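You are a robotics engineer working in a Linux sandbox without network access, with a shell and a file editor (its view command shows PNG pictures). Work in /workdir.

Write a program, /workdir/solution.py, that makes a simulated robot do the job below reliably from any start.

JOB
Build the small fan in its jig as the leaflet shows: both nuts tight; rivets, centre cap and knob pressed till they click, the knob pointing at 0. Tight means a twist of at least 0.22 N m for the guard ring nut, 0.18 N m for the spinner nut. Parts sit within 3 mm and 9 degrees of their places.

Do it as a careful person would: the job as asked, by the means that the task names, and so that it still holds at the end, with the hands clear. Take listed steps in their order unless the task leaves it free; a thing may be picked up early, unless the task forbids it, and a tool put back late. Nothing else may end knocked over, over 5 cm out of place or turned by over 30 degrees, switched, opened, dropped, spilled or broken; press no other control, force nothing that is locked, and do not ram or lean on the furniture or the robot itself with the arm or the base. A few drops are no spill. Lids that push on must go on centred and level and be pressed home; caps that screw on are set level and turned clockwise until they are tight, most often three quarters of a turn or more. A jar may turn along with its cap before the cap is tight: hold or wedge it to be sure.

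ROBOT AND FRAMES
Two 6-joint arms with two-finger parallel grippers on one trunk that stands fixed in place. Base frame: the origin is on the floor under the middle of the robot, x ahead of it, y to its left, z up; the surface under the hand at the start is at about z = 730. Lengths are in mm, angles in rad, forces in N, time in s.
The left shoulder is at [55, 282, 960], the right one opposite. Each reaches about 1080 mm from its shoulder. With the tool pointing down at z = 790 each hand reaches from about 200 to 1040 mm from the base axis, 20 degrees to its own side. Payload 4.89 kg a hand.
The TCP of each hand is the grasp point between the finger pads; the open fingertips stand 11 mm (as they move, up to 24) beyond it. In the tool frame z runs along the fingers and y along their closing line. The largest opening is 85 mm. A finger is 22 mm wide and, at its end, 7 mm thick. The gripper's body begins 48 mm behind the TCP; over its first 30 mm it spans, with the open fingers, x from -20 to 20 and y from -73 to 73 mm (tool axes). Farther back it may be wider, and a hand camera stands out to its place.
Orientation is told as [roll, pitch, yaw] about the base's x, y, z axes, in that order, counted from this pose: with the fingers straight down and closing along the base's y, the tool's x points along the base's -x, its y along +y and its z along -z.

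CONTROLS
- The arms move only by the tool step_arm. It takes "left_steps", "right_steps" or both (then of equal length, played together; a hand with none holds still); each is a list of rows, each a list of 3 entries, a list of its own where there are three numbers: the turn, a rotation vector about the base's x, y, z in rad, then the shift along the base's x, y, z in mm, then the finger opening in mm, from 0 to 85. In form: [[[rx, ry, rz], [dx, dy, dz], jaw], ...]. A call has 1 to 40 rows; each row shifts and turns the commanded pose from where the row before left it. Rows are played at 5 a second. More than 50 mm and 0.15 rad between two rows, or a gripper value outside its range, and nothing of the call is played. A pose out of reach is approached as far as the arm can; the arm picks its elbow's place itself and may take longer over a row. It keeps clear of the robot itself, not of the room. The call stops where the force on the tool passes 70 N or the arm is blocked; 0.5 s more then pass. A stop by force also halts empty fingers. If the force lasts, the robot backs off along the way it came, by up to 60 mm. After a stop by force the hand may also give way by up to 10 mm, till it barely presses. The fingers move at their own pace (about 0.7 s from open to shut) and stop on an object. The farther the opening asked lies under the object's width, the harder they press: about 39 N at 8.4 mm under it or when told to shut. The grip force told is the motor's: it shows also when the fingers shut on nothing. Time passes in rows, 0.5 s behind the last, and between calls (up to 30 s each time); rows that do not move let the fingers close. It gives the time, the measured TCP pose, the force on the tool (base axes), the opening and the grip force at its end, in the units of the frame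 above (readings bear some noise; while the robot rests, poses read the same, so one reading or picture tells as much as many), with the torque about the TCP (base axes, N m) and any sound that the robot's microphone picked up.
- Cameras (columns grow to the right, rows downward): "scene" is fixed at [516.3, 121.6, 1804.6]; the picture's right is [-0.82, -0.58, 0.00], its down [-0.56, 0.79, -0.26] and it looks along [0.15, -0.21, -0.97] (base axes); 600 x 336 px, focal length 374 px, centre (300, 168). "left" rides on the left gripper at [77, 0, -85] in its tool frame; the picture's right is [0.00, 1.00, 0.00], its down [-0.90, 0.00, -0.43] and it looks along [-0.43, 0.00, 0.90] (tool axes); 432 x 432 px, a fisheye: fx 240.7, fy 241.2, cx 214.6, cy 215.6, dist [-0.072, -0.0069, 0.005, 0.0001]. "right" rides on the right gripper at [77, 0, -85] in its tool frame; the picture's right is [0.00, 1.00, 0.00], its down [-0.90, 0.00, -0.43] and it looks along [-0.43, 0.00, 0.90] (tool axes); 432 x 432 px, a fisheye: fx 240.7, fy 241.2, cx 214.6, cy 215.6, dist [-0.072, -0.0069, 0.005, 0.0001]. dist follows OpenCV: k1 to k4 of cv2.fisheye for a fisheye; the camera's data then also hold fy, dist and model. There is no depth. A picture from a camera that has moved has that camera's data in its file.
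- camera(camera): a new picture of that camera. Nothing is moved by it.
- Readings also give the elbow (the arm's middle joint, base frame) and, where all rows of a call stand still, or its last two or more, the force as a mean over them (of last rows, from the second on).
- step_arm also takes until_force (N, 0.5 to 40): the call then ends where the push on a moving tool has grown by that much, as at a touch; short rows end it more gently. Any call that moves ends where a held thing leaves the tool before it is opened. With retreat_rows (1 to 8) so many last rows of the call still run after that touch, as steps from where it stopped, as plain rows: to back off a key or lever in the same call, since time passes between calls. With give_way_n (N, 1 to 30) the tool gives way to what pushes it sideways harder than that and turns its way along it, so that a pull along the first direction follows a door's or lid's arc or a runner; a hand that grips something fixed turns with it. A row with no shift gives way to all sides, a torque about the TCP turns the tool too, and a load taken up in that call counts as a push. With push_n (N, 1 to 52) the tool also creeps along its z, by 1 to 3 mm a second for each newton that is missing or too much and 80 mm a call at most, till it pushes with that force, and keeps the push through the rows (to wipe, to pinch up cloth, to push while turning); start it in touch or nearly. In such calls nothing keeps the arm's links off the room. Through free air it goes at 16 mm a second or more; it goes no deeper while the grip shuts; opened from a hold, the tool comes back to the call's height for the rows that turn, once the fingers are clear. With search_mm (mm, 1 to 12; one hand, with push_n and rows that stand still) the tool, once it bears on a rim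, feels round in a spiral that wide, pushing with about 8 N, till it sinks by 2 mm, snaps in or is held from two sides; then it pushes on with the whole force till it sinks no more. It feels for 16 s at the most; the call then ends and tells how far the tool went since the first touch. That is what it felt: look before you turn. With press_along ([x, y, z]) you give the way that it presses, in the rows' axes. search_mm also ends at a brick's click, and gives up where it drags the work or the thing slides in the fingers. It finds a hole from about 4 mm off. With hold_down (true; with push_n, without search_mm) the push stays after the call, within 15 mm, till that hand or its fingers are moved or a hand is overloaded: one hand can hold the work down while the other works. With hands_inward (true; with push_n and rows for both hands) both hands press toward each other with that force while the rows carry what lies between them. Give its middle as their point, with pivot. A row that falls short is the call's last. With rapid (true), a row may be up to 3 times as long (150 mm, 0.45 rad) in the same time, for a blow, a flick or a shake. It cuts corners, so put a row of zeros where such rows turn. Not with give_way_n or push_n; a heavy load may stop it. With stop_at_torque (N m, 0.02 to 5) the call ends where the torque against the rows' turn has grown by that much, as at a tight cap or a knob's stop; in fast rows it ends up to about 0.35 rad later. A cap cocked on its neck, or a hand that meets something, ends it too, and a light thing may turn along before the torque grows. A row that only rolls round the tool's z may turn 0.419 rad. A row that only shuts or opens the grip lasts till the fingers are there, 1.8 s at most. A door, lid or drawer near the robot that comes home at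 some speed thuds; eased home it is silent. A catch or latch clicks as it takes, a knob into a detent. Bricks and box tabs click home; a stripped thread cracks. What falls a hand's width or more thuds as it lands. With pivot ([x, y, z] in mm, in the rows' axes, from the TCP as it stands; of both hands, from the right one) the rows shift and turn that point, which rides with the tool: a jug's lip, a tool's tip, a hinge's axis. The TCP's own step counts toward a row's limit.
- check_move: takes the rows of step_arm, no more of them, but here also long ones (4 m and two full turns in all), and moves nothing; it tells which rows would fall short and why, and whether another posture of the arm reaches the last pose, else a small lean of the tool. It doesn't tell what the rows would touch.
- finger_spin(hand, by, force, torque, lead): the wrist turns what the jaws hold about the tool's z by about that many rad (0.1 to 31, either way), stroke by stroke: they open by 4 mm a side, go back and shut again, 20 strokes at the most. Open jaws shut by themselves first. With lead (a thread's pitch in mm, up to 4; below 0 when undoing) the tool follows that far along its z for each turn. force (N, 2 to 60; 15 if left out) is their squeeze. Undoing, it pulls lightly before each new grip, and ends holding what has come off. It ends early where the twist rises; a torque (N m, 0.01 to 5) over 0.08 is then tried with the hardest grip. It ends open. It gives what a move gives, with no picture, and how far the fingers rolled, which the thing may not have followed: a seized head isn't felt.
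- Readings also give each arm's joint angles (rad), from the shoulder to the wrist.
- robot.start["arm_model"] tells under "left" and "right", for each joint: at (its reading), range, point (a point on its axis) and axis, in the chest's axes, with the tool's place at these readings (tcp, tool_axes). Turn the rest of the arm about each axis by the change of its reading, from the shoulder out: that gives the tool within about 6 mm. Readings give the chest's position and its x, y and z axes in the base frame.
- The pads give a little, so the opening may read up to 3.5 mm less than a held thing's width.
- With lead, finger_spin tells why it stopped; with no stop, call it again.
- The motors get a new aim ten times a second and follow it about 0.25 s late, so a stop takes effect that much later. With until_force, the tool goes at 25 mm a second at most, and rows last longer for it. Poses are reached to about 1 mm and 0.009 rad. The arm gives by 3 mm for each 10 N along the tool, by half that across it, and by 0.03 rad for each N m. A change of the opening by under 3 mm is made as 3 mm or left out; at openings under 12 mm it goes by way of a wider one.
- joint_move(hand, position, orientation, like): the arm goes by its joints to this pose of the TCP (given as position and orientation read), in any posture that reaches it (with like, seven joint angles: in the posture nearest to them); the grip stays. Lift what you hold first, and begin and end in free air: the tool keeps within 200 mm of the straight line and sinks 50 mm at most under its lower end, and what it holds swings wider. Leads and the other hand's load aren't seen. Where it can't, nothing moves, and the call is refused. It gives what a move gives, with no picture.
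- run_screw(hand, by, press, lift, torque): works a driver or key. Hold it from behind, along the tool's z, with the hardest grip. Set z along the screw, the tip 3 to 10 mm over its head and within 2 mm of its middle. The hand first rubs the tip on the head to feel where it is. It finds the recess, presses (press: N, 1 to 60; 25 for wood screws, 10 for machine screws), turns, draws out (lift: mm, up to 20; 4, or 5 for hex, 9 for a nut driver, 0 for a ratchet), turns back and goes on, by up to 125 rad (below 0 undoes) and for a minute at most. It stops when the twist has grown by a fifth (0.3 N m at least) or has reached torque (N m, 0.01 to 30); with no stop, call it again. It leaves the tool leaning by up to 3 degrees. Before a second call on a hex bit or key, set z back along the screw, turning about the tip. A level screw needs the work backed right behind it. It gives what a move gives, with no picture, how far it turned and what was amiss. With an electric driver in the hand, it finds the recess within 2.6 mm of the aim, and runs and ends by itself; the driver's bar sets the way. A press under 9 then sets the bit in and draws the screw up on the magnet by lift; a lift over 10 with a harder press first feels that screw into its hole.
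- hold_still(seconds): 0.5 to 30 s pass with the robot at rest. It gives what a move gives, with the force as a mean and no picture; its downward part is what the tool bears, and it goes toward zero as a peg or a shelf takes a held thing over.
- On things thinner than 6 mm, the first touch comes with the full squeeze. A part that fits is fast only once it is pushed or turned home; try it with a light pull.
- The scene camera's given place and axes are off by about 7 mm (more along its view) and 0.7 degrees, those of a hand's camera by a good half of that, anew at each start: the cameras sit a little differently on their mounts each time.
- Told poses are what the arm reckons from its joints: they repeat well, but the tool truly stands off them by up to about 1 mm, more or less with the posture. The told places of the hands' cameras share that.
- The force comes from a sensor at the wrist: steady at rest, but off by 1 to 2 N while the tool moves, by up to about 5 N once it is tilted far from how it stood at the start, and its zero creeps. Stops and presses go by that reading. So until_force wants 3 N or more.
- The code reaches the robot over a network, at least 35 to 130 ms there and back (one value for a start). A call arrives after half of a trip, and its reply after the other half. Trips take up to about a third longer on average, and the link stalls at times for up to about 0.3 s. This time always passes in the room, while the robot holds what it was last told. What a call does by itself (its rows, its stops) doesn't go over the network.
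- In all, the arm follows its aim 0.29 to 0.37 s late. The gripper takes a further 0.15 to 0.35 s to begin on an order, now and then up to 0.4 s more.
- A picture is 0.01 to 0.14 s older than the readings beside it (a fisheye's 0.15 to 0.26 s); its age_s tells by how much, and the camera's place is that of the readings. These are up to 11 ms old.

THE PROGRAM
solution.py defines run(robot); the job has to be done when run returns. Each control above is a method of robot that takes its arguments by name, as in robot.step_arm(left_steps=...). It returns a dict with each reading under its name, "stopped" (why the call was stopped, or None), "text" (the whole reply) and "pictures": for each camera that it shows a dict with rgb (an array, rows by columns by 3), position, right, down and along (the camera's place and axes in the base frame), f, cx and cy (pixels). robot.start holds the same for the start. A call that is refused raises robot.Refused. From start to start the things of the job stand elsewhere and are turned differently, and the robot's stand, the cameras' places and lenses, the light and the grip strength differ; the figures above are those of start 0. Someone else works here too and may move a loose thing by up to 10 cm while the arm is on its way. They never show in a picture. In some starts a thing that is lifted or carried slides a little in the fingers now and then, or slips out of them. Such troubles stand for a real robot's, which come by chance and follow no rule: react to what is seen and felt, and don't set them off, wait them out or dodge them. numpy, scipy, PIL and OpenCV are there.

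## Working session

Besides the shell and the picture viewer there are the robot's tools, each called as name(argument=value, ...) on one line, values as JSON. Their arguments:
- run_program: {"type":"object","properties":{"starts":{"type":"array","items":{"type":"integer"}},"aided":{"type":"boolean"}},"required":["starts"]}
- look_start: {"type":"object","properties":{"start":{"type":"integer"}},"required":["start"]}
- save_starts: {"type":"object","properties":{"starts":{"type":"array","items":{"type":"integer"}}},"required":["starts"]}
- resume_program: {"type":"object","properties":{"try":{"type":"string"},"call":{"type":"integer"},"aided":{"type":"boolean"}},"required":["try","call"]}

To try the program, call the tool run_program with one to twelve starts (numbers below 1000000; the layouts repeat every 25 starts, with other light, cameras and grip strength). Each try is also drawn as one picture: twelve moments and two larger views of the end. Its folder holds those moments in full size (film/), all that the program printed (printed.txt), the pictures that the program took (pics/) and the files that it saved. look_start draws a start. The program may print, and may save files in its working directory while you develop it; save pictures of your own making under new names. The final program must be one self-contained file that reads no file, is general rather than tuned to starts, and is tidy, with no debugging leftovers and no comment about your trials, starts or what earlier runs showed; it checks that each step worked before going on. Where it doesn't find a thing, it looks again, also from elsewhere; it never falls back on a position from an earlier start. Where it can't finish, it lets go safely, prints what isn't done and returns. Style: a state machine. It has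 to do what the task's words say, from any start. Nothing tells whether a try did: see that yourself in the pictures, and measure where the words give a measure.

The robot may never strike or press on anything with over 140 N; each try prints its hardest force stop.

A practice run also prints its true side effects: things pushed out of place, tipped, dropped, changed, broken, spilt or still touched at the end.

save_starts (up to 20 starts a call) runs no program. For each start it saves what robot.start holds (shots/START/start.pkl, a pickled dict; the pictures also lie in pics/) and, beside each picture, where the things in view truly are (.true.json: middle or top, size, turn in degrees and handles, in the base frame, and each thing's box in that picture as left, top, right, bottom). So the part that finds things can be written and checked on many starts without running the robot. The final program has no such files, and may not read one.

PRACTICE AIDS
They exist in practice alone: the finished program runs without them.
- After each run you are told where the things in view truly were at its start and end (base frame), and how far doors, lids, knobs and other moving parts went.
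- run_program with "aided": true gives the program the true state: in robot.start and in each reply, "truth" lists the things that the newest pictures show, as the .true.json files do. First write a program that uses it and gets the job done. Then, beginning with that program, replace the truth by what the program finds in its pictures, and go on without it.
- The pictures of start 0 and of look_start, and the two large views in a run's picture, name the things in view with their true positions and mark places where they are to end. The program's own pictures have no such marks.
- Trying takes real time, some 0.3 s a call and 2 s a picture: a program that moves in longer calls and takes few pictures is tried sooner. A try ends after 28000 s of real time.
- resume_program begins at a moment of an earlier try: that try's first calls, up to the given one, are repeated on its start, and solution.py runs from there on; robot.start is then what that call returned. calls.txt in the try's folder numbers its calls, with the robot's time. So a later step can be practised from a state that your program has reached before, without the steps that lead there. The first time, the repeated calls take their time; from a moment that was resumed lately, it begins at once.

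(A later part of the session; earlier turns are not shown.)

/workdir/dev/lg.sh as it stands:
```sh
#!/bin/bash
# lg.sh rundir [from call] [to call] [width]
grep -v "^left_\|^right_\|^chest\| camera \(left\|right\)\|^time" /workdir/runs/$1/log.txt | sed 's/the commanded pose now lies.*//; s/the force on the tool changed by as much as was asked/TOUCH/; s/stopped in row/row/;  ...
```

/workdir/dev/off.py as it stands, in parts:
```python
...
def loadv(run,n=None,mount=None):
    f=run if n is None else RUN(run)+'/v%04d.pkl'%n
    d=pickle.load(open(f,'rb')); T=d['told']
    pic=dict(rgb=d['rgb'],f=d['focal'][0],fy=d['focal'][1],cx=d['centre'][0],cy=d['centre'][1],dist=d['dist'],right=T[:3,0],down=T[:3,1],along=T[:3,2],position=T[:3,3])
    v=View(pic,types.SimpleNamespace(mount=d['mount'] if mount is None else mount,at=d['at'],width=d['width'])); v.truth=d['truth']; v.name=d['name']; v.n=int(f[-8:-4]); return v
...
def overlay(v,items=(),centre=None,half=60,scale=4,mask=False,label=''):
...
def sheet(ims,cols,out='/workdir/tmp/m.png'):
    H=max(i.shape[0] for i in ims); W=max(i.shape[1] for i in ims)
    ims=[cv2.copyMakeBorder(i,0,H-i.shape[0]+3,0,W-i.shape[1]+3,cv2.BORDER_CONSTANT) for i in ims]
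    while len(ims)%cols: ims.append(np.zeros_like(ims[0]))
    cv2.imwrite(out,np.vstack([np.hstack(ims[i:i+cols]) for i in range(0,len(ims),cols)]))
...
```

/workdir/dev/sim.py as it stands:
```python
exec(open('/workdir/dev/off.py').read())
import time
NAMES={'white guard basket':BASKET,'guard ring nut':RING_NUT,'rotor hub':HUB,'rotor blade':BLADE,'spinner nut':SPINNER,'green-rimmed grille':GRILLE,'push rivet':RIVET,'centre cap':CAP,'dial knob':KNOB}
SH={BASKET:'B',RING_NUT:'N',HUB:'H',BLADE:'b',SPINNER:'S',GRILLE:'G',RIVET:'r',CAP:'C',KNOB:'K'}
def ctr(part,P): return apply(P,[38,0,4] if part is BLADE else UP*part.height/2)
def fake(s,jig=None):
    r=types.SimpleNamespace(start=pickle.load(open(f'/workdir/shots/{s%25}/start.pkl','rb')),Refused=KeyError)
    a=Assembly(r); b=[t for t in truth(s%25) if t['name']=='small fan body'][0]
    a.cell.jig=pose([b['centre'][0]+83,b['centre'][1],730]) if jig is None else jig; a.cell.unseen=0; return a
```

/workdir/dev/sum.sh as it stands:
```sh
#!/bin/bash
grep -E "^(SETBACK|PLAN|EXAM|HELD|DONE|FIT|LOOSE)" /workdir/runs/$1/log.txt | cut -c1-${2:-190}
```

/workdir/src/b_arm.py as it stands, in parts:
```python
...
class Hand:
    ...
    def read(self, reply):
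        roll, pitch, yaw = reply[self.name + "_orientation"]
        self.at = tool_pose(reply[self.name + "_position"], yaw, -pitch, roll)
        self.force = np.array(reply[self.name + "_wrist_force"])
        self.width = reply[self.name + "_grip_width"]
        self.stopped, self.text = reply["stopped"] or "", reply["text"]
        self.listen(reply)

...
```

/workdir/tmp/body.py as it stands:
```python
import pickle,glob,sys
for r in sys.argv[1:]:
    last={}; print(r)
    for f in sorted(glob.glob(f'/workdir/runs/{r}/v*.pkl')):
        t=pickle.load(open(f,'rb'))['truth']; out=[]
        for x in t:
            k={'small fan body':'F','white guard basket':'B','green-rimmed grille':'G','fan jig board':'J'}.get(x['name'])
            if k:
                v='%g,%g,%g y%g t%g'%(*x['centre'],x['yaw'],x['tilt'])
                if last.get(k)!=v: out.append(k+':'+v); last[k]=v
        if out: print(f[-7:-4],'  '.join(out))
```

```bash
cd /workdir; grep -n "passed its limit" runs/022_start114/log.txt | head -2 | cut -c1-100; n=$(grep "passed its limit" runs/022_start114/log.txt | head -1 | cut -d' ' -f1 | tr -d '#'); dev/lg.sh 022_start114 $((n-6)) $((n+8)) 300
```

```text
650:#419 t932 R  40r d[-157.7, -208.6, -504.3] j0 -> 526,-304.2,756.3 o 0.002,0.308,-0.002 F -0.7,0.
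651:SETBACK examine 419 the right hand was held up: stopped in row 33 (right hand): the force on the
#413 t914 R  7r d[0.0, 0.0, 26.0] j22 -> 682.8,-95.2,916.5 o -0.005,0.009,0.524 F -0.3,0.5,-0.1 T -0.08,-0.02,0 w 22.4/0 
   off aim [-0.1 -0.3 -1.1] [0.0, 0.0, 0.0]
STATE press_home n 413 t914
#414 t917 R  9r d[0.1, -0.4, -9.2] j0 -> 683.3,-95.5,908 o 0,0,0.262 F 0.2,0.2,0.8 T -0.02,0.04,0.01 w 0/35 
#415 t919 R  9r d[0.0, 0.0, -13.0] j0 {'until_force': 4.0}-> 683.2,-95.7,899.3 o 0,0,0.262 F -0.6,0.6,1.1 T -0.08,-0.08,0.03 w 0/37 row 8: TOUCH; 
#416 t921 R  7r d[0.0, 0.0, 0.0] j0 {'push_n': 30.0, 'press_along': [0, 0, -1]}-> 682.9,-95.4,897.6 o -0.001,-0.003,0.262 F -6.2,-2.6,29.6 T -0.09,0.18,0.02 w 0/37 heard: snap
   off aim [-0.2  0.  -1.7] [-0.0, -0.003, -0.0]
#417 t923 R  5r d[0.0, 0.0, 0.0] j0 {'push_n': 2.0, 'press_along': [0, 0, -1]}-> 682.8,-95.2,898.1 o 0,0,0.262 F -0.4,0.3,3.2 T -0.05,-0.03,0.03 w 0/37 
   off aim [-0.3  0.2 -1.2] [0.0, -0.0, -0.0]
#418 t925 R  5r d[0.0, 0.0, 22.0] j0 -> 682.7,-95.2,919.4 o 0,0,0.262 F 0,-0.1,0.3 T 0.03,0.01,0 w 0/35 
DONE 10 t925 rivet@[-84.9, -87.5, 132.0] t0 err[-0.1, -0.4, 0.2] truetilt 0 dyaw 0 fan [0.3 0.6] 2.2 [([684.0, -8.0, 800.0], -91.0)]
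STATE find n 418 t925
STATE examine n 418 t925
#419 t932 R  40r d[-157.7, -208.6, -504.3] j0 -> 526,-304.2,756.3 o 0.002,0.308,-0.002 F -0.7,0.8,4 T -0.03,0,0.06 w 0/35 stops so far: 1, the hardest at 214 N | row 33: the force on the tool passed its limit at 214 N (the readings are from after the stop); the commanded pose is now the measured one
SETBACK examine 419 the right hand was held up: row 33: the force on the tool passed its limit at 214 N (the readings are from after the stop); the commanded pose is now the measured one
STATE recover n 419 t932
#420 t933 R  4r d[0.0, 0.0, 0.0] j0 -> 526,-304.2,756.3 o 0.002,0.308,-0.002 F -0.4,0.2,2.3 T -0.04,0.02,0.05 w 0/35 stops so far: 1, the hardest at 214 N
#421 t934 R  1r d[0.0, 0.0, 0.0] j0 -> 526,-304.2,756.3 o 0.002,0.308,-0.002 F -0.5,0.4,2.4 T -0.07,0.02,0.07 w 0/35 stops so far: 1, the hardest at 214 N
#422 t936 R  7r d[0.0, 0.0, 26.0] j0 -> 526,-304.4,782 o 0.002,0.308,-0.002 F 0,0.2,0.2 T -0.02,0.02,0.02 w 0/35 stops so far: 1, the hardest at 214 N
STATE find n 422 t936
STATE examine n 422 t936
#423 t942 R  39r d[-0.9, 0.5, -555.5] j0 -> 524.9,-303.6,756.2 o 0.003,0.299,-0.002 F -1.5,1.2,4.9 T -0.01,0,0.05 w 0/35 stops so far: 2, the hardest at 214 N | row 26: the force on the tool passed its limit at 175 N (the readings are from after the stop); the commanded pose is now the measured one
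SETBACK examine 423 the right hand was held up: row 26: the force on the tool passed its limit at 175 N (the readings are from after the stop); the commanded pose is now the measured one
STATE recover n 423 t942
#424 t944 R  4r d[0.0, 0.0, 0.0] j0 -> 524.9,-303.7,756.2 o 0.003,0.299,-0.002 F -1.2,1.1,4.3 T -0.03,0.02,0.05 w 0/35 stops so far: 2, the hardest at 214 N
#425 t944 R  1r d[0.0, 0.0, 0.0] j0 -> 524.9,-303.7,756.2 o 0.003,0.299,-0.002 F -1.3,1.1,4.5 T -0.03,0.01,0.05 w 0/35 stops so far: 2, the hardest at 214 N
#426 t947 R  7r d[0.0, 0.0, 26.0] j0 -> 525,-303.6,781.3 o 0.003,0.299,-0.002 F 0,0.4,0.5 T -0.04,-0.01,0.01 w 0/36 stops so far: 2, the hardest at 214 N
   off aim [ 0.1  0.  -0.9] [0.0, 0.0, 0.0]
STATE find n 426 t947
STATE examine n 426 t947
#427 t952 R  39r d[0.1, -0.2, -555.2] j0 -> 525.2,-303.4,756.2 o 0.002,0.299,-0.002 F -0.9,0.5,4.9 T -0.08,0.02,0.05 w 0/35 stops so far: 3, the hardest at 219 N | row 26: the force on the tool passed its limit at 219 N (the readings are from after the stop); the commanded pose is now the measured o
SETBACK examine 427 the right hand was held up: row 26: the force on the tool passed its limit at 219 N (the readings are from after the stop); the commanded pose is now the measured one
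STATE recover n 427 t952
```

```bash
cd /workdir && dev/lg.sh 022_start100 56 72 250; echo; dev/lg.sh 022_start101 0 24 200 | tail -22
```

```text
#57 t128 L  10r d[-59.5, 105.7, -93.2] j85 -> 702.1,-0.8,893.7 o 0.004,0.297,0.004 F -0.3,-0.2,0.4 T 0.02,-0.08,0.02 w 85/0 
#59 t130 L  7r d[-0.2, 90.0, 0.0] j85 -> 701.3,89.4,894.2 o 0.001,0.297,-0.003 F 0.2,-0.1,-0.2 T 0.01,0.01,0.03 w 85/0 
EXAM choose_grasp 0.81 guard ring nut@[-128.8, 103.4, 16.1] t1 err[0.5, 0.3, 0.5] truetilt 0 dyaw 0
STATE choose_grasp n 60 t130
PLAN left cost 0.33 w 42 open 56 pick 12/2 put 11/2 board
STATE pick n 60 t130
#61 t135 L  7r d[-12.7, -44.1, -101.8] j85 -> 689,44.9,792.5 o 0.007,-0.206,-0.318 F 0.7,-0.5,0.6 T 0.06,0.13,-0.01 w 85/0 
#62 t138 L  6r d[0.0, 0.0, 0.0] j56 -> 689,44.9,792.3 o 0.007,-0.206,-0.318 F 0.7,-0.3,0.7 T 0.05,0.12,-0.01 w 56.9/0 
FIT pick [63] share 0.79 [0.04, -0.58, -0.07, 0.0, 0.0, 0.0]
#64 t140 L  4r d[0.1, -0.4, -10.1] j56 -> 689,45,782 o 0.007,-0.206,-0.318 F 0.7,-0.4,0.8 T 0.05,0.14,-0.01 w 56.9/0 
#65 t142 L  8r d[0.0, 0.0, -14.0] j56 {'until_force': 5.0}-> 689.5,44.5,771.9 o 0.005,-0.213,-0.318 F 0.4,-0.5,0.5 T 0.07,0.06,-0.01 w 56.9/0 row 8: TOUCH; 
SETBACK pick 65 the fingers met something on the way down
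STATE recover n 65 t142
#66 t144 L  4r d[0.0, 0.0, 0.0] j56 -> 689.5,44.5,772 o 0.007,-0.213,-0.318 F 0.1,-0.6,0.8 T 0.07,0.02,0 w 56.9/0 
#67 t144 L  1r d[0.0, 0.0, 0.0] j57 -> 689.5,44.5,772 o 0.005,-0.213,-0.318 F 0.4,-0.1,0.6 T 0.01,0.07,-0.02 w 56.9/0 
#68 t146 L  7r d[0.0, 0.0, 26.0] j57 -> 689,44.5,797.5 o 0.009,-0.202,-0.317 F 0.6,-0.2,0 T 0,0.09,-0.03 w 56.9/0 
STATE find n 68 t146
STATE examine n 68 t146
#69 t149 L  11r d[12.4, -44.4, 96.1] j57 -> 701.2,0.4,893.9 o 0,0.302,0 F 0.2,0.3,-0.4 T -0.04,0.01,0.02 w 56.9/0 
#70 t151 L  1r d[0.0, 0.0, 0.0] j85 -> 701.3,0.4,893.8 o 0,0.302,0 F 0,0.1,-0.3 T -0.02,0,0.01 w 85/0 
#72 t153 L  7r d[0.1, 90.0, 0.0] j85 -> 701.4,90.4,893.7 o 0,0.302,0.001 F 0.1,0.1,0.5 T -0.03,-0.04,0.02 w 85/0 
EXAM choose_grasp 0.88 guard ring nut@[-128.7, 103.4, 16.3] t0 err[0.6, 0.3, 0.6] truetilt 0 dyaw 0
STATE choose_grasp n 73 t153
PLAN left cost 0.33 w 42 open 56 pick 12/3 put 11/3 board
STATE pick n 73 t153

STATE survey n 0 t0
#1 t3 L  9r d[-168.4, 45.1, 24.2] j85 -> 520,430,1060.3 o 0,-0.002,0 F 0.9,-0.4,-0.4 T 0.06,0.13,0.01 w 85.1/0 
#2 t5 R  9r d[37.0, 138.3, -42.0] j85 -> 600.3,-59.9,1040.2 o 0,0,0 F -0.4,0.4,0.1 T -0.06,-0.06,0 w 85.1/0 
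#4 t7 L  5r d[0.0, 101.1, 0.0] j85 -> 519.9,531.5,1059.8 o -0.002,0,0 F 0.5,0.2,-0.3 T 0,0.04,0.01 w 85.1/0 
#5 t10 R  9r d[79.2, 85.1, -60.1] j85 -> 679.3,24.9,979.8 o 0,0,0 F 0,0.2,-0.3 T -0.01,0,0.01 w 85.1/0 
#7 t12 R  8r d[-42.2, -15.5, -59.9] j85 -> 636.8,9.5,919.8 o 0.002,-0.497,0.002 F -0.1,0.8,-1.1 T -0.12,-0.06,-0.05 w 85.1/0 
#9 t17 R  18r d[32.4, 27.9, 20.1] j85 -> 669.3,37.1,940.4 o 0.002,-0.002,1.573 F -0.1,0.4,-0.5 T -0.05,-0.02,0 w 85.1/0 
#11 t21 R  18r d[24.0, -7.0, -35.2] j85 -> 693.5,30.7,904.6 o -0.002,0.302,0 F 0.1,-0.2,0 T 0.06,0.01,0 w 85.1/0 
#13 t26 R  18r d[-13.6, -21.1, 35.2] j85 -> 679.9,9.7,940.6 o 0.003,-0.002,-1.571 F -0.1,0.1,-0.6 T 0,-0.01,0 w 85.1/0 
#15 t30 R  16r d[-159.8, -288.3, 119.8] j85 -> 519.6,-278.6,1059.5 o -0.004,-0.003,0 F 0.5,-0.1,-0.5 T 0.01,0.08,0 w 85.1/0 
#16 t36 L  25r d[159.3, -506.0, -80.0] j85 -> 679.2,24.8,979.7 o 0,0,0 F -0.1,0.6,0.3 T -0.09,0,0.02 w 85.1/0 
#18 t38 L  8r d[-42.2, -15.5, -59.9] j85 -> 636.8,9.6,920.2 o 0.004,-0.499,-0.002 F 0.1,1.2,0.6 T -0.15,0.07,-0.08 w 85.1/0 
#20 t42 L  18r d[32.4, 27.9, 19.9] j85 -> 669.5,37.9,939.9 o -0.002,0,1.565 F -0.1,0.2,0.1 T -0.04,-0.02,0.02 w 85.1/0 
#22 t47 L  18r d[24.0, -7.3, -34.9] j85 -> 693.4,29.9,905.2 o 0.004,0.297,0.005 F 0.1,-0.3,-0.1 T 0.04,0.01,0.02 w 85.1/0 
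#24 t51 L  18r d[-13.6, -20.9, 34.9] j85 -> 679.8,9.5,940.1 o -0.002,0.002,-1.573 F 0.9,-0.2,0.2 T 0.04,0.15,0 w 85.1/0 
SETBACK survey 25 the pictures of the jig do not agree
STATE recover n 25 t51
STATE survey n 25 t51
```

```bash
cd /workdir && ls runs/022_start100/film | head -20; cat > tmp/t.py <<'E'
exec(open('/workdir/dev/sim.py').read())
v=loadv('/workdir/runs/022_start100',63); v2=loadv('/workdir/runs/022_start100',58)
L=[loadv('/workdir/runs/022_start101',n) for n in (6,8,10,12)]
sheet([overlay(x,scale=1) for x in [v,v2]+L],3)
E
python3 tmp/t.py
```

```text
00_0s.png
01_19s.png
02_41s.png
03_66s.png
04_87s.png
05_106s.png
06_130s.png
07_158s.png
08_187s.png
09_233s.png
10_276s.png
11_308s.png
```

View /workdir/tmp/m.png

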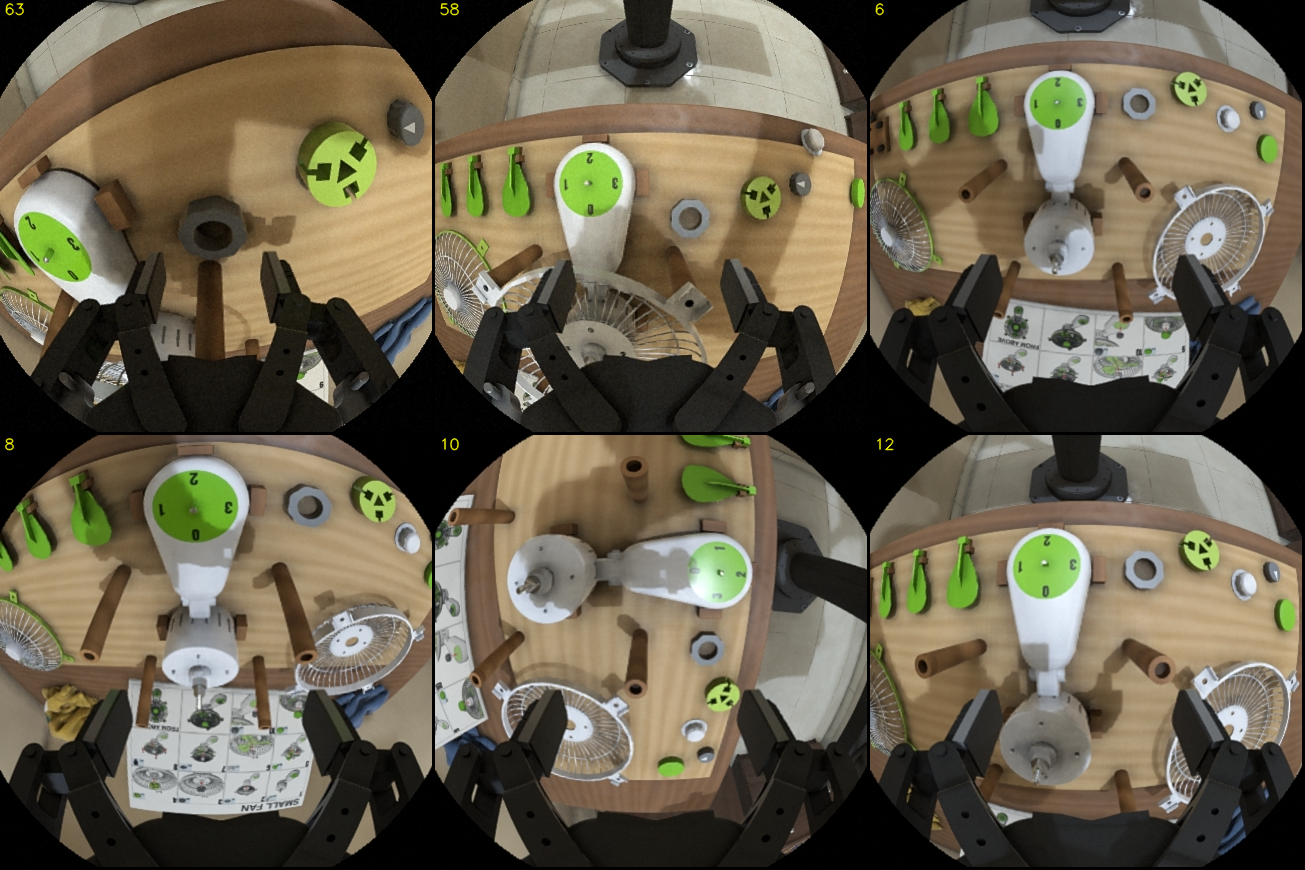

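```bash
cd /workdir && dev/sum.sh 022_start102 200 | grep -A4 -B3 "SETBACK" | head -24; echo; dev/sum.sh 022_start114 200 | grep -B7 -A1 "not sit true" | head -30
```

```text
FIT inspect [137, 139] share 0.83 [0.29, 0.11, -0.01, -0.01, -0.02, -0.01]
DONE 2 t337 hub@[1.4, 0.1, 114.0] t0 err[1.8, 0.9, 0.3] truetilt 0 dyaw -0 fan [ 1.1 -0. ] 1.1 [([785.0, -8.0, 800.0], -89.0)]
EXAM choose_grasp 0.85 blade@[-174.7, -183.3, 20.6] t4 err[0.8, 1.4, -1.1] truetilt 0 dyaw -2
SETBACK choose_grasp 144 no grasp fits
EXAM choose_grasp 0.88 blade@[-174.6, -261.4, 21.0] t4 err[0.9, 1.3, -0.7] truetilt 0 dyaw -2
PLAN right cost 0.46 w 3 open 11 pick 4/-2 put 0/-136 seat
FIT pick [151] share 0.62 [0.08, -0.9, -0.03, -0.0, -0.0, 0.03]
FIT in_hand [157] share 0.93 [1.02, 1.24, 0.05, -0.0, 0.0, -0.0]
--
FIT inspect [230, 232] share 0.81 [-2.24, 1.73, 0.21, 0.04, 0.08, 0.02]
DONE 5 t525 blade@[51.3, 2.2, 112.7] t0 err[-0.3, 1.0, 3.0] truetilt 4 dyaw -0 fan [1.2 0.2] 1.1 [([785.0, -8.0, 800.0], -89.0)]
EXAM choose_grasp 0.68 spinner nut@[-236.9, 327.3, 15.6] t16 err[1.3, -0.1, -0.1] truetilt 17 dyaw 0
SETBACK choose_grasp 237 no grasp fits
EXAM choose_grasp 0.61 spinner nut@[-236.8, 326.9, 15.6] t16 err[1.5, -0.5, -0.1] truetilt 17 dyaw 0
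SETBACK choose_grasp 241 no grasp fits
EXAM choose_grasp 0.69 spinner nut@[-236.8, 327.1, 15.3] t16 err[1.4, -0.2, -0.4] truetilt 17 dyaw 0
SETBACK choose_grasp 245 no grasp fits
EXAM choose_grasp 0.73 spinner nut@[-236.8, 327.2, 15.4] t16 err[1.4, -0.2, -0.3] truetilt 17 dyaw 0
SETBACK choose_grasp 249 no grasp fits
EXAM choose_grasp 0.64 spinner nut@[-237.5, 328.2, 16.3] t17 err[0.8, 0.8, 0.6] truetilt 17 dyaw 0
SETBACK choose_grasp 253 no grasp fits
EXAM choose_grasp 0.72 spinner nut@[-236.6, 328.8, 15.5] t16 err[1.6, 1.5, -0.2] truetilt 17 dyaw 0
SETBACK choose_grasp 257 no grasp fits
EXAM choose_grasp 0.68 spinner nut@[-236.8, 329.0, 15.2] t16 err[1.4, 1.7, -0.5] truetilt 17 dyaw 0

FIT pick [143] share 0.71 [-0.24, -0.37, -0.03, -0.0, -0.0, 0.01]
FIT in_hand [149] share 0.58 [0.5, -0.27, 0.29, -0.0, 0.0, 0.0]
FIT follow_fan [149] share 0.44 [0.47, 0.5, -0.35, -0.0, -0.0, -0.0]
FIT follow_seat [149] share 0.92 [0.12, -0.55, -0.18, 0.0, -0.01, -0.0]
HELD blade@[53.1, 1.1, 134.9] t0 err[-0.1, 0.2, 0.1] truetilt 1 dyaw 0 vs plan [-0.57, -0.28, 0.08, 0.0, 0.0, -0.0]
FIT follow_fan [156, 158] share 0.50 [0.06, -0.17, -0.08, 0.0, 0.0, 0.0]
FIT inspect [156, 158] share 0.57 [-6.64, -0.06, 0.88, 0.01, 0.04, -0.01]
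SETBACK inspect 158 it does not sit true in its seat
FIT examine [164, 166] share 0.69 [-2.13, 0.1, 0.97, -0.01, 0.1, -0.02]
--
FIT pick [169] share 0.62 [0.11, 0.05, 0.08, 0.0, 0.0, 0.02]
FIT in_hand [175] share 0.61 [0.37, -0.27, 0.27, -0.0, 0.0, 0.0]
FIT follow_fan [175] share 0.48 [-0.42, -0.09, -0.25, -0.0, -0.0, -0.0]
FIT follow_seat [175] share 0.77 [0.71, -0.63, 0.04, 0.0, -0.01, -0.0]
HELD blade@[54.1, 1.4, 134.3] t0 err[-0.1, 0.5, 0.5] truetilt 2 dyaw -0 vs plan [-0.51, -0.27, -0.19, 0.0, 0.0, -0.0]
FIT follow_fan [182, 184] share 0.47 [-0.04, -0.22, -0.22, -0.0, 0.0, 0.0]
FIT inspect [182, 184] share 0.54 [-6.57, -0.37, 0.42, -0.01, 0.01, -0.01]
SETBACK inspect 184 it does not sit true in its seat
FIT examine [189, 191] share 0.65 [-1.82, -0.06, 0.84, -0.02, 0.09, -0.01]
```

```bash
cd /workdir && dev/sum.sh 022_start103 210 | awk '/DONE 5/{p=1} p' | grep -v "^FIT pick" | cut -c1-200 | head -60; python3 tmp/body.py 022_start103 | cut -c1-150 | tail -32
```

```text
DONE 5 t458 blade@[51.8, 2.1, 112.4] t0 err[-0.8, 1.1, 2.7] truetilt 4 dyaw -0 fan [0.6 1.4] 0.8 [([734.0, -8.0, 800.0], -89.0)]
EXAM find 0.65 spinner nut@[-170.1, 244.2, 19.4] t1 err[-0.0, -0.1, 0.6] truetilt 0 dyaw 0
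EXAM choose_grasp 0.71 spinner nut@[-169.5, 244.6, 18.8] t1 err[0.5, 0.3, 0.1] truetilt 0 dyaw 0
PLAN left cost 0.02 w 31 open 45 pick 1/-2 put 0/6 seat
FIT in_hand [228] share 0.43 [-0.66, 0.7, -0.04, 0.0, 0.0, -0.0]
FIT follow_fan [228] share 0.50 [0.51, -0.74, -0.11, 0.0, -0.0, -0.01]
HELD spinner nut@[0.4, 2.4, 148.7] t0 err[0.8, 0.3, -0.1] truetilt 1 dyaw 0 vs plan [1.27, 0.52, -0.2, -0.0, 0.0, 0.0]
FIT follow_fan [271, 273] share 0.46 [0.07, 0.63, 0.05, 0.0, 0.0, 0.01]
DONE 6 t634 spinner nut@[1.5, 1.4, 133.5] t0 err[0.9, 0.4, 0.7] truetilt 0 dyaw 0 fan [1.2 1.3] 0.8 [([734.0, -8.0, 800.0], -89.0)]
EXAM choose_grasp 0.73 grille@[30.4, -318.7, 31.3] t0 err[0.3, 1.3, 1.5] truetilt 0 dyaw -0
PLAN right cost 0.04 w 40 open 54 pick 0/3 put 0/-33 seat
FIT in_hand [289] share 0.57 [-0.01, 1.16, -1.33, 0.01, -0.01, -0.0]
FIT in_hand [289] share 0.56 [0.1, 0.02, -0.37, 0.0, -0.0, 0.0]
HELD grille@[1.5, 2.4, 166.4] t1 err[-0.1, 1.3, -0.4] truetilt 1 dyaw 0 vs plan [0.54, 1.12, 1.49, -0.01, -0.01, 0.0]
FIT inspect [296, 298] share 0.71 [0.12, 0.89, 0.35, -0.0, 0.0, 0.0]
DONE 7 t684 grille@[1.7, 2.1, 149.0] t0 err[0.1, 1.0, 0.2] truetilt 0 dyaw 0 fan [1.2 1.3] 0.8 [([734.0, -8.0, 800.0], -89.0)]
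EXAM choose_grasp 0.95 rivet@[-150.4, -334.9, 22.2] t1 err[0.4, 0.9, -0.5] truetilt 0 dyaw 0
PLAN right cost 0.37 w 14 open 28 pick 8/6 put 9/-29 seat
FIT in_hand [311] share 0.40 [0.3, 0.17, -0.03, 0.0, -0.0, -0.0]
FIT follow_fan [311] share 0.48 [-0.76, 0.66, -0.13, 0.0, 0.0, -0.0]
HELD rivet@[89.1, -80.9, 153.0] t1 err[-0.4, 0.2, -0.7] truetilt 1 dyaw 0 vs plan [-0.68, 0.24, -0.24, -0.0, -0.0, 0.0]
SETBACK press_home 324 it did not click
FIT examine [330, 332] share 0.55 [-0.32, -4.45, 0.32, 0.04, -0.01, -0.0]
EXAM choose_grasp 0.55 rivet@[87.8, -86.8, 134.8] t2 err[0.3, -2.7, -1.9] truetilt 7 dyaw 0
PLAN right cost 0.40 w 14 open 28 pick 8/-43 put 9/-29 seat
FIT in_hand [341] share 0.60 [0.82, 1.23, -0.09, 0.0, -0.01, -0.01]
FIT follow_fan [341] share 0.55 [-0.57, 0.74, -0.29, 0.0, 0.0, 0.0]
HELD rivet@[88.6, -79.6, 153.2] t0 err[1.1, 1.5, -2.5] truetilt 4 dyaw 0 vs plan [-0.86, 1.4, 0.31, -0.0, -0.0, 0.01]
SETBACK press_home 355 it did not click
FIT examine [361, 363] share 0.40 [-7.77, -3.78, 7.83, -0.03, -0.08, -0.0]
EXAM find 2.00 rivet@[90.3, -82.1, 134.5] t0 err[1.8, 2.0, -2.3] truetilt 8 dyaw 0
EXAM choose_grasp 0.96 rivet@[-150.4, -377.7, 33.7] t179 err[0.6, 1.1, 11.0] truetilt 0 dyaw 0
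PLAN right cost 0.62 w 14 open 28 pick 5/64 put 57/24 board
FIT in_hand [376] share 0.40 [-0.58, -0.06, 0.41, 0.0, 0.0, 0.0]
EXAM choose_grasp 0.82 rivet@[-71.8, -338.5, 15.8] t92 err[0.1, 0.4, 0.0] truetilt 91 dyaw 0
PLAN right cost 0.46 w 6 open 20 pick 0/-132 put 47/-78 left hand
FIT in_hand [394] share 0.62 [0.09, 0.14, -0.01, 0.0, 0.0, -0.0]
FIT in_hand [404] share 0.25 [-0.09, 0.54, -0.08, -0.0, -0.0, 0.0]
FIT follow_fan [404] share 0.68 [2.05, -3.44, 0.24, -0.0, 0.0, -0.0]
HELD rivet@[-87.2, 87.0, 153.3] t0 err[0.1, -0.2, 0.5] truetilt 0 dyaw 0 vs plan [0.0, 0.0, 0.0, 0.0, 0.0, 0.0]
FIT examine [412, 414] share 0.65 [1.54, 0.78, 4.36, 0.09, -0.03, -0.12]
EXAM choose_grasp 0.65 rivet@[-85.0, 83.9, 138.8] t5 err[1.3, -0.2, 5.0] truetilt 0 dyaw 0
PLAN right cost 0.53 w 14 open 28 pick 9/-65 put 9/-29 seat
SETBACK pick 421 the fingers are 0.0 mm apart, not on the part
FIT examine [427, 429] share 0.61 [0.42, 0.63, -2.43, -0.0, -0.02, 0.03]
EXAM choose_grasp 0.61 rivet@[-84.9, 84.6, 136.4] t6 err[1.4, 0.4, 2.6] truetilt 0 dyaw 0
PLAN right cost 0.55 w 14 open 28 pick 9/-79 put 9/-29 seat
SETBACK pick 437 the fingers are 0.0 mm apart, not on the part
SETBACK recover 440 the right hand was held up: stopped in row 3 (right hand): the held thing left the tool; the commanded pose is now the measured one
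FIT examine [446, 448] share 0.67 [2.53, 3.44, -6.01, 0.02, -0.02, -0.07]
EXAM choose_grasp 0.67 rivet@[-82.7, 87.8, 130.3] t8 err[1.6, 1.6, -1.4] truetilt 0 dyaw 0
SETBACK choose_grasp 448 no grasp fits
EXAM choose_grasp 0.70 rivet@[-215.9, -363.6, 15.8] t91 err[1.0, 2.1, 0.1] truetilt 91 dyaw 0
PLAN right cost 2.07 w 23 open 27 pick 0/4 put 0/5 board
FIT in_hand [463] share 0.63 [-0.3, 0.93, -0.12, 0.0, 0.0, 0.01]
EXAM choose_grasp 0.65 rivet@[-71.4, -330.5, 15.8] t93 err[0.5, 2.4, 0.0] truetilt 91 dyaw 0
PLAN right cost 0.43 w 6 open 20 pick 0/95 put 48/-78 left hand
FIT in_hand [481] share 0.63 [-0.12, 1.59, 1.36, -0.0, -0.0, 0.0]
FIT in_hand [491] share 0.00 [0.0, 0.0, 0.0, 0.0, 0.0, -0.0]
FIT follow_fan [491] share 0.61 [1.11, 0.27, 0.09, -0.0, 0.0, -0.01]
022_start103
003 B:846,284,764 y85 t0  G:849,-327,760 y16 t0  F:734,-8,800 y-90 t0  J:763,-8,792 y-90 t0
047 B:818,-6,888 y91 t1
054 B:819,-7,839 y91 t0
110 F:734,-8,800 y-89 t0
271 B:819,-6,839 y91 t0
289 G:820,-6,897 y1 t1
296 G:820,-6,879 y1 t0
330 G:819,-6,879 y1 t0  F:735,-8,800 y-89 t0
361 G:820,-6,879 y1 t0
446 B:820,-6,839 y91 t0  G:820,-5,879 y1 t0  F:736,-6,800 y-90 t0
510 B:820,-5,839 y91 t0
```

```bash
cd /workdir && dev/lg.sh 022_start103 311 324 220 | grep -v "off aim"; echo ...; dev/lg.sh 022_start103 394 412 200 | grep -v "off aim"
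```

```text
#312 t710 R  3r d[-1.0, 0.4, -5.0] j0 -> 906.1,-88.2,907.2 o -0.004,-0.148,-0.256 F 1.3,0.6,0.5 T -0.05,0.22,0 w 13.5/43 
#313 t713 R  13r d[0.0, 0.0, -18.5] j0 {'until_force': 4.0}-> 906.5,-88.8,895.3 o -0.004,-0.148,-0.256 F 1.7,0.2,0.7 T -0.07,0.22,0.01 w 13.5/43 row 12: TOUCH; 
#314 t715 R  1r d[0.0, 0.0, 0.0] j22 -> 906.8,-87.4,895 o -0.004,-0.148,-0.265 F 1.5,0.3,0 T 0,0.23,0.02 w 22.1/0 
#315 t717 R  7r d[0.0, 0.0, 26.0] j22 -> 906.1,-87.6,920.9 o -0.004,-0.148,-0.265 F 1.3,0.1,-0.4 T 0.01,0.21,-0.01 w 22.1/0 
STATE press_home n 315 t717
#316 t720 R  11r d[3.5, -0.1, -11.1] j0 -> 910.2,-87.8,909.4 o 0,-0.237,0.263 F 1,0.4,-0.3 T 0,0.15,0.02 w 0/34 
#317 t722 R  9r d[0.0, 0.0, -13.0] j0 {'until_force': 4.0}-> 910,-87.5,904.6 o 0,-0.235,0.263 F 0.9,0.6,1.1 T -0.01,0.15,0.02 w 0/34 row 8: TOUCH; 
#318 t724 R  7r d[0.0, 0.0, 0.0] j0 {'push_n': 30.0, 'press_along': [0, 0, -1]}-> 910.5,-86.4,904.1 o 0.002,-0.25,0.264 F -2.2,2.2,30.4 T 0.06,0.35,0 w 0/33 
#319 t726 R  5r d[0.0, 0.0, 0.0] j0 {'push_n': 2.0, 'press_along': [0, 0, -1]}-> 909.8,-87.6,904.4 o 0,-0.238,0.263 F 1.1,0.5,3 T 0.04,0.18,0.02 w 0/34 
#320 t728 R  7r d[0.0, 0.0, 0.0] j0 {'push_n': 51.0, 'press_along': [0, 0, -1]}-> 910.4,-85.8,904 o 0.002,-0.258,0.264 F -1.5,4.2,49.2 T -0.05,0.44,-0.03 w 0/33 
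#321 t730 R  5r d[0.0, 0.0, 0.0] j0 {'push_n': 2.0, 'press_along': [0, 0, -1]}-> 910,-87.7,904.6 o 0,-0.237,0.263 F 1,0.8,3.4 T -0.02,0.25,0.01 w 0/33 
#322 t732 R  7r d[0.0, 0.0, 0.0] j0 {'push_n': 52.0, 'press_along': [0, 0, -1]}-> 910.5,-85.2,903.7 o 0.002,-0.26,0.264 F -1.1,3.7,50.9 T 0.01,0.52,-0.01 w 0/33 
#323 t734 R  5r d[0.0, 0.0, 0.0] j0 {'push_n': 2.0, 'press_along': [0, 0, -1]}-> 909.9,-87.3,904.5 o 0,-0.237,0.264 F 0.8,0.8,3.5 T -0.03,0.2,-0.01 w 0/33 
#324 t735 R  5r d[0.0, 0.0, 22.0] j0 -> 910.4,-88,924 o 0,-0.237,0.264 F 1.4,0.7,-0.4 T -0.05,0.2,-0.01 w 0/34 
SETBACK press_home 324 it did not click
STATE recover n 324 t735
...
#395 t871 L  28r d[199.8, -568.5, -52.3] j28 -> 719.2,-96,1007.7 o -0.001,-0.783,-1.572 F 2,-0.5,1.6 T 0.19,0.26,-0.19 w 27.7/0 
#396 t873 L  5r d[-0.1, -42.2, -42.5] j28 -> 719.3,-138.3,965.2 o -0.001,-0.783,-1.572 F 1.8,-0.8,1.6 T 0.23,0.25,-0.17 w 27.7/0 
#397 t874 L  4r d[0.0, -11.1, -11.3] j28 -> 719.3,-149.5,954 o -0.001,-0.783,-1.572 F 1.3,-0.9,1.7 T 0.24,0.19,-0.13 w 27.7/0 
#398 t876 L  7r d[-0.1, -9.8, -10.0] j28 {'until_force': 5.0}-> 719.4,-159.3,943.7 o -0.001,-0.783,-1.572 F 1.6,-1.2,2.1 T 0.31,0.22,-0.16 w 27.7/0 
#399 t878 L  1r d[0.0, 0.0, 0.0] j0 -> 719.1,-159.2,943.6 o -0.003,-0.783,-1.572 F 0.3,-0.8,1.5 T 0.23,0.28,-0.19 w 13.5/42 
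#400 t879 R  1r d[0.0, 0.0, 0.0] j20 -> 719.3,-201.7,928.6 o 0.003,0.815,-1.569 F -2.5,-1.3,-1.6 T 0.35,-0.22,-0.32 w 20.1/0 
#401 t882 L  9r d[0.3, 42.3, 42.5] j0 -> 720.1,-117.3,986.2 o -0.001,-0.783,-1.572 F 1.4,-1.2,1.6 T 0.27,0.2,-0.16 w 13.5/43 
STATE choose_hole n 401 t882
STATE carry n 401 t882
#402 t886 R  18r d[-198.8, -135.6, 131.6] j20 -> 520.3,-337.1,1060.3 o 0.002,-0.004,0 F 1,0,-0.5 T 0.04,0.18,0 w 20.1/0 
#403 t890 L  15r d[11.8, 196.6, -75.0] j0 -> 731.1,79.9,911.6 o -0.002,-0.002,-0.525 F -0.3,-0.1,1.4 T -0.01,-0.03,0.01 w 13.5/43 
FIT in_hand [404] share 0.25 [-0.09, 0.54, -0.08, -0.0, -0.0, 0.0]
FIT follow_fan [404] share 0.68 [2.05, -3.44, 0.24, -0.0, 0.0, -0.0]
HELD rivet@[-87.2, 87.0, 153.3] t0 err[0.1, -0.2, 0.5] truetilt 0 dyaw 0 vs plan [0.0, 0.0, 0.0, 0.0, 0.0, 0.0]
STATE insert n 404 t890
#405 t891 L  3r d[2.4, -3.3, -5.1] j0 -> 733.8,76.5,906.5 o -0.002,-0.002,-0.525 F 0,0.1,1.1 T -0.04,0.02,0.01 w 13.5/43 
#406 t894 L  13r d[0.0, 0.0, -18.5] j0 {'until_force': 4.0}-> 733.2,76.9,898.6 o -0.002,0,-0.525 F -1.2,0.4,1.3 T -0.02,-0.03,0.01 w 13.5/43 row 8: TOUCH; 
#407 t896 L  7r d[0.0, 0.0, 0.0] j0 {'push_n': 8.0, 'press_along': [0, 0, -1], 'search_mm': 3.5}-> 732.1,77.1,891.7 o -0.002,-0.002,-0.525 F -0.7,0.2,1.9 T -0.01,-0.01,0.01 w 13.5/43 the left tool wen
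#408 t898 L  1r d[0.0, 0.0, 0.0] j22 -> 732.1,77.2,890.9 o -0.002,-0.002,-0.525 F 0.2,-0.5,0.9 T 0.05,0.03,0.01 w 22.1/0 
#409 t900 L  7r d[0.0, 0.0, 26.0] j22 -> 731.9,77.3,917.3 o -0.002,-0.002,-0.525 F 0,-0.2,0.2 T 0.01,0.01,0 w 22.1/0 
STATE find n 409 t900
STATE examine n 409 t900
#410 t902 L  9r d[26.8, 40.3, -2.3] j22 -> 759.3,117.5,915 o 0.003,0.3,0.002 F -0.8,-0.2,-0.1 T 0.01,-0.09,0 w 22.1/0 
#411 t904 L  1r d[0.0, 0.0, 0.0] j85 -> 759.3,117.5,915 o 0.003,0.3,0.002 F -0.9,-0.3,0 T 0.02,-0.11,0 w 85.1/0 
```

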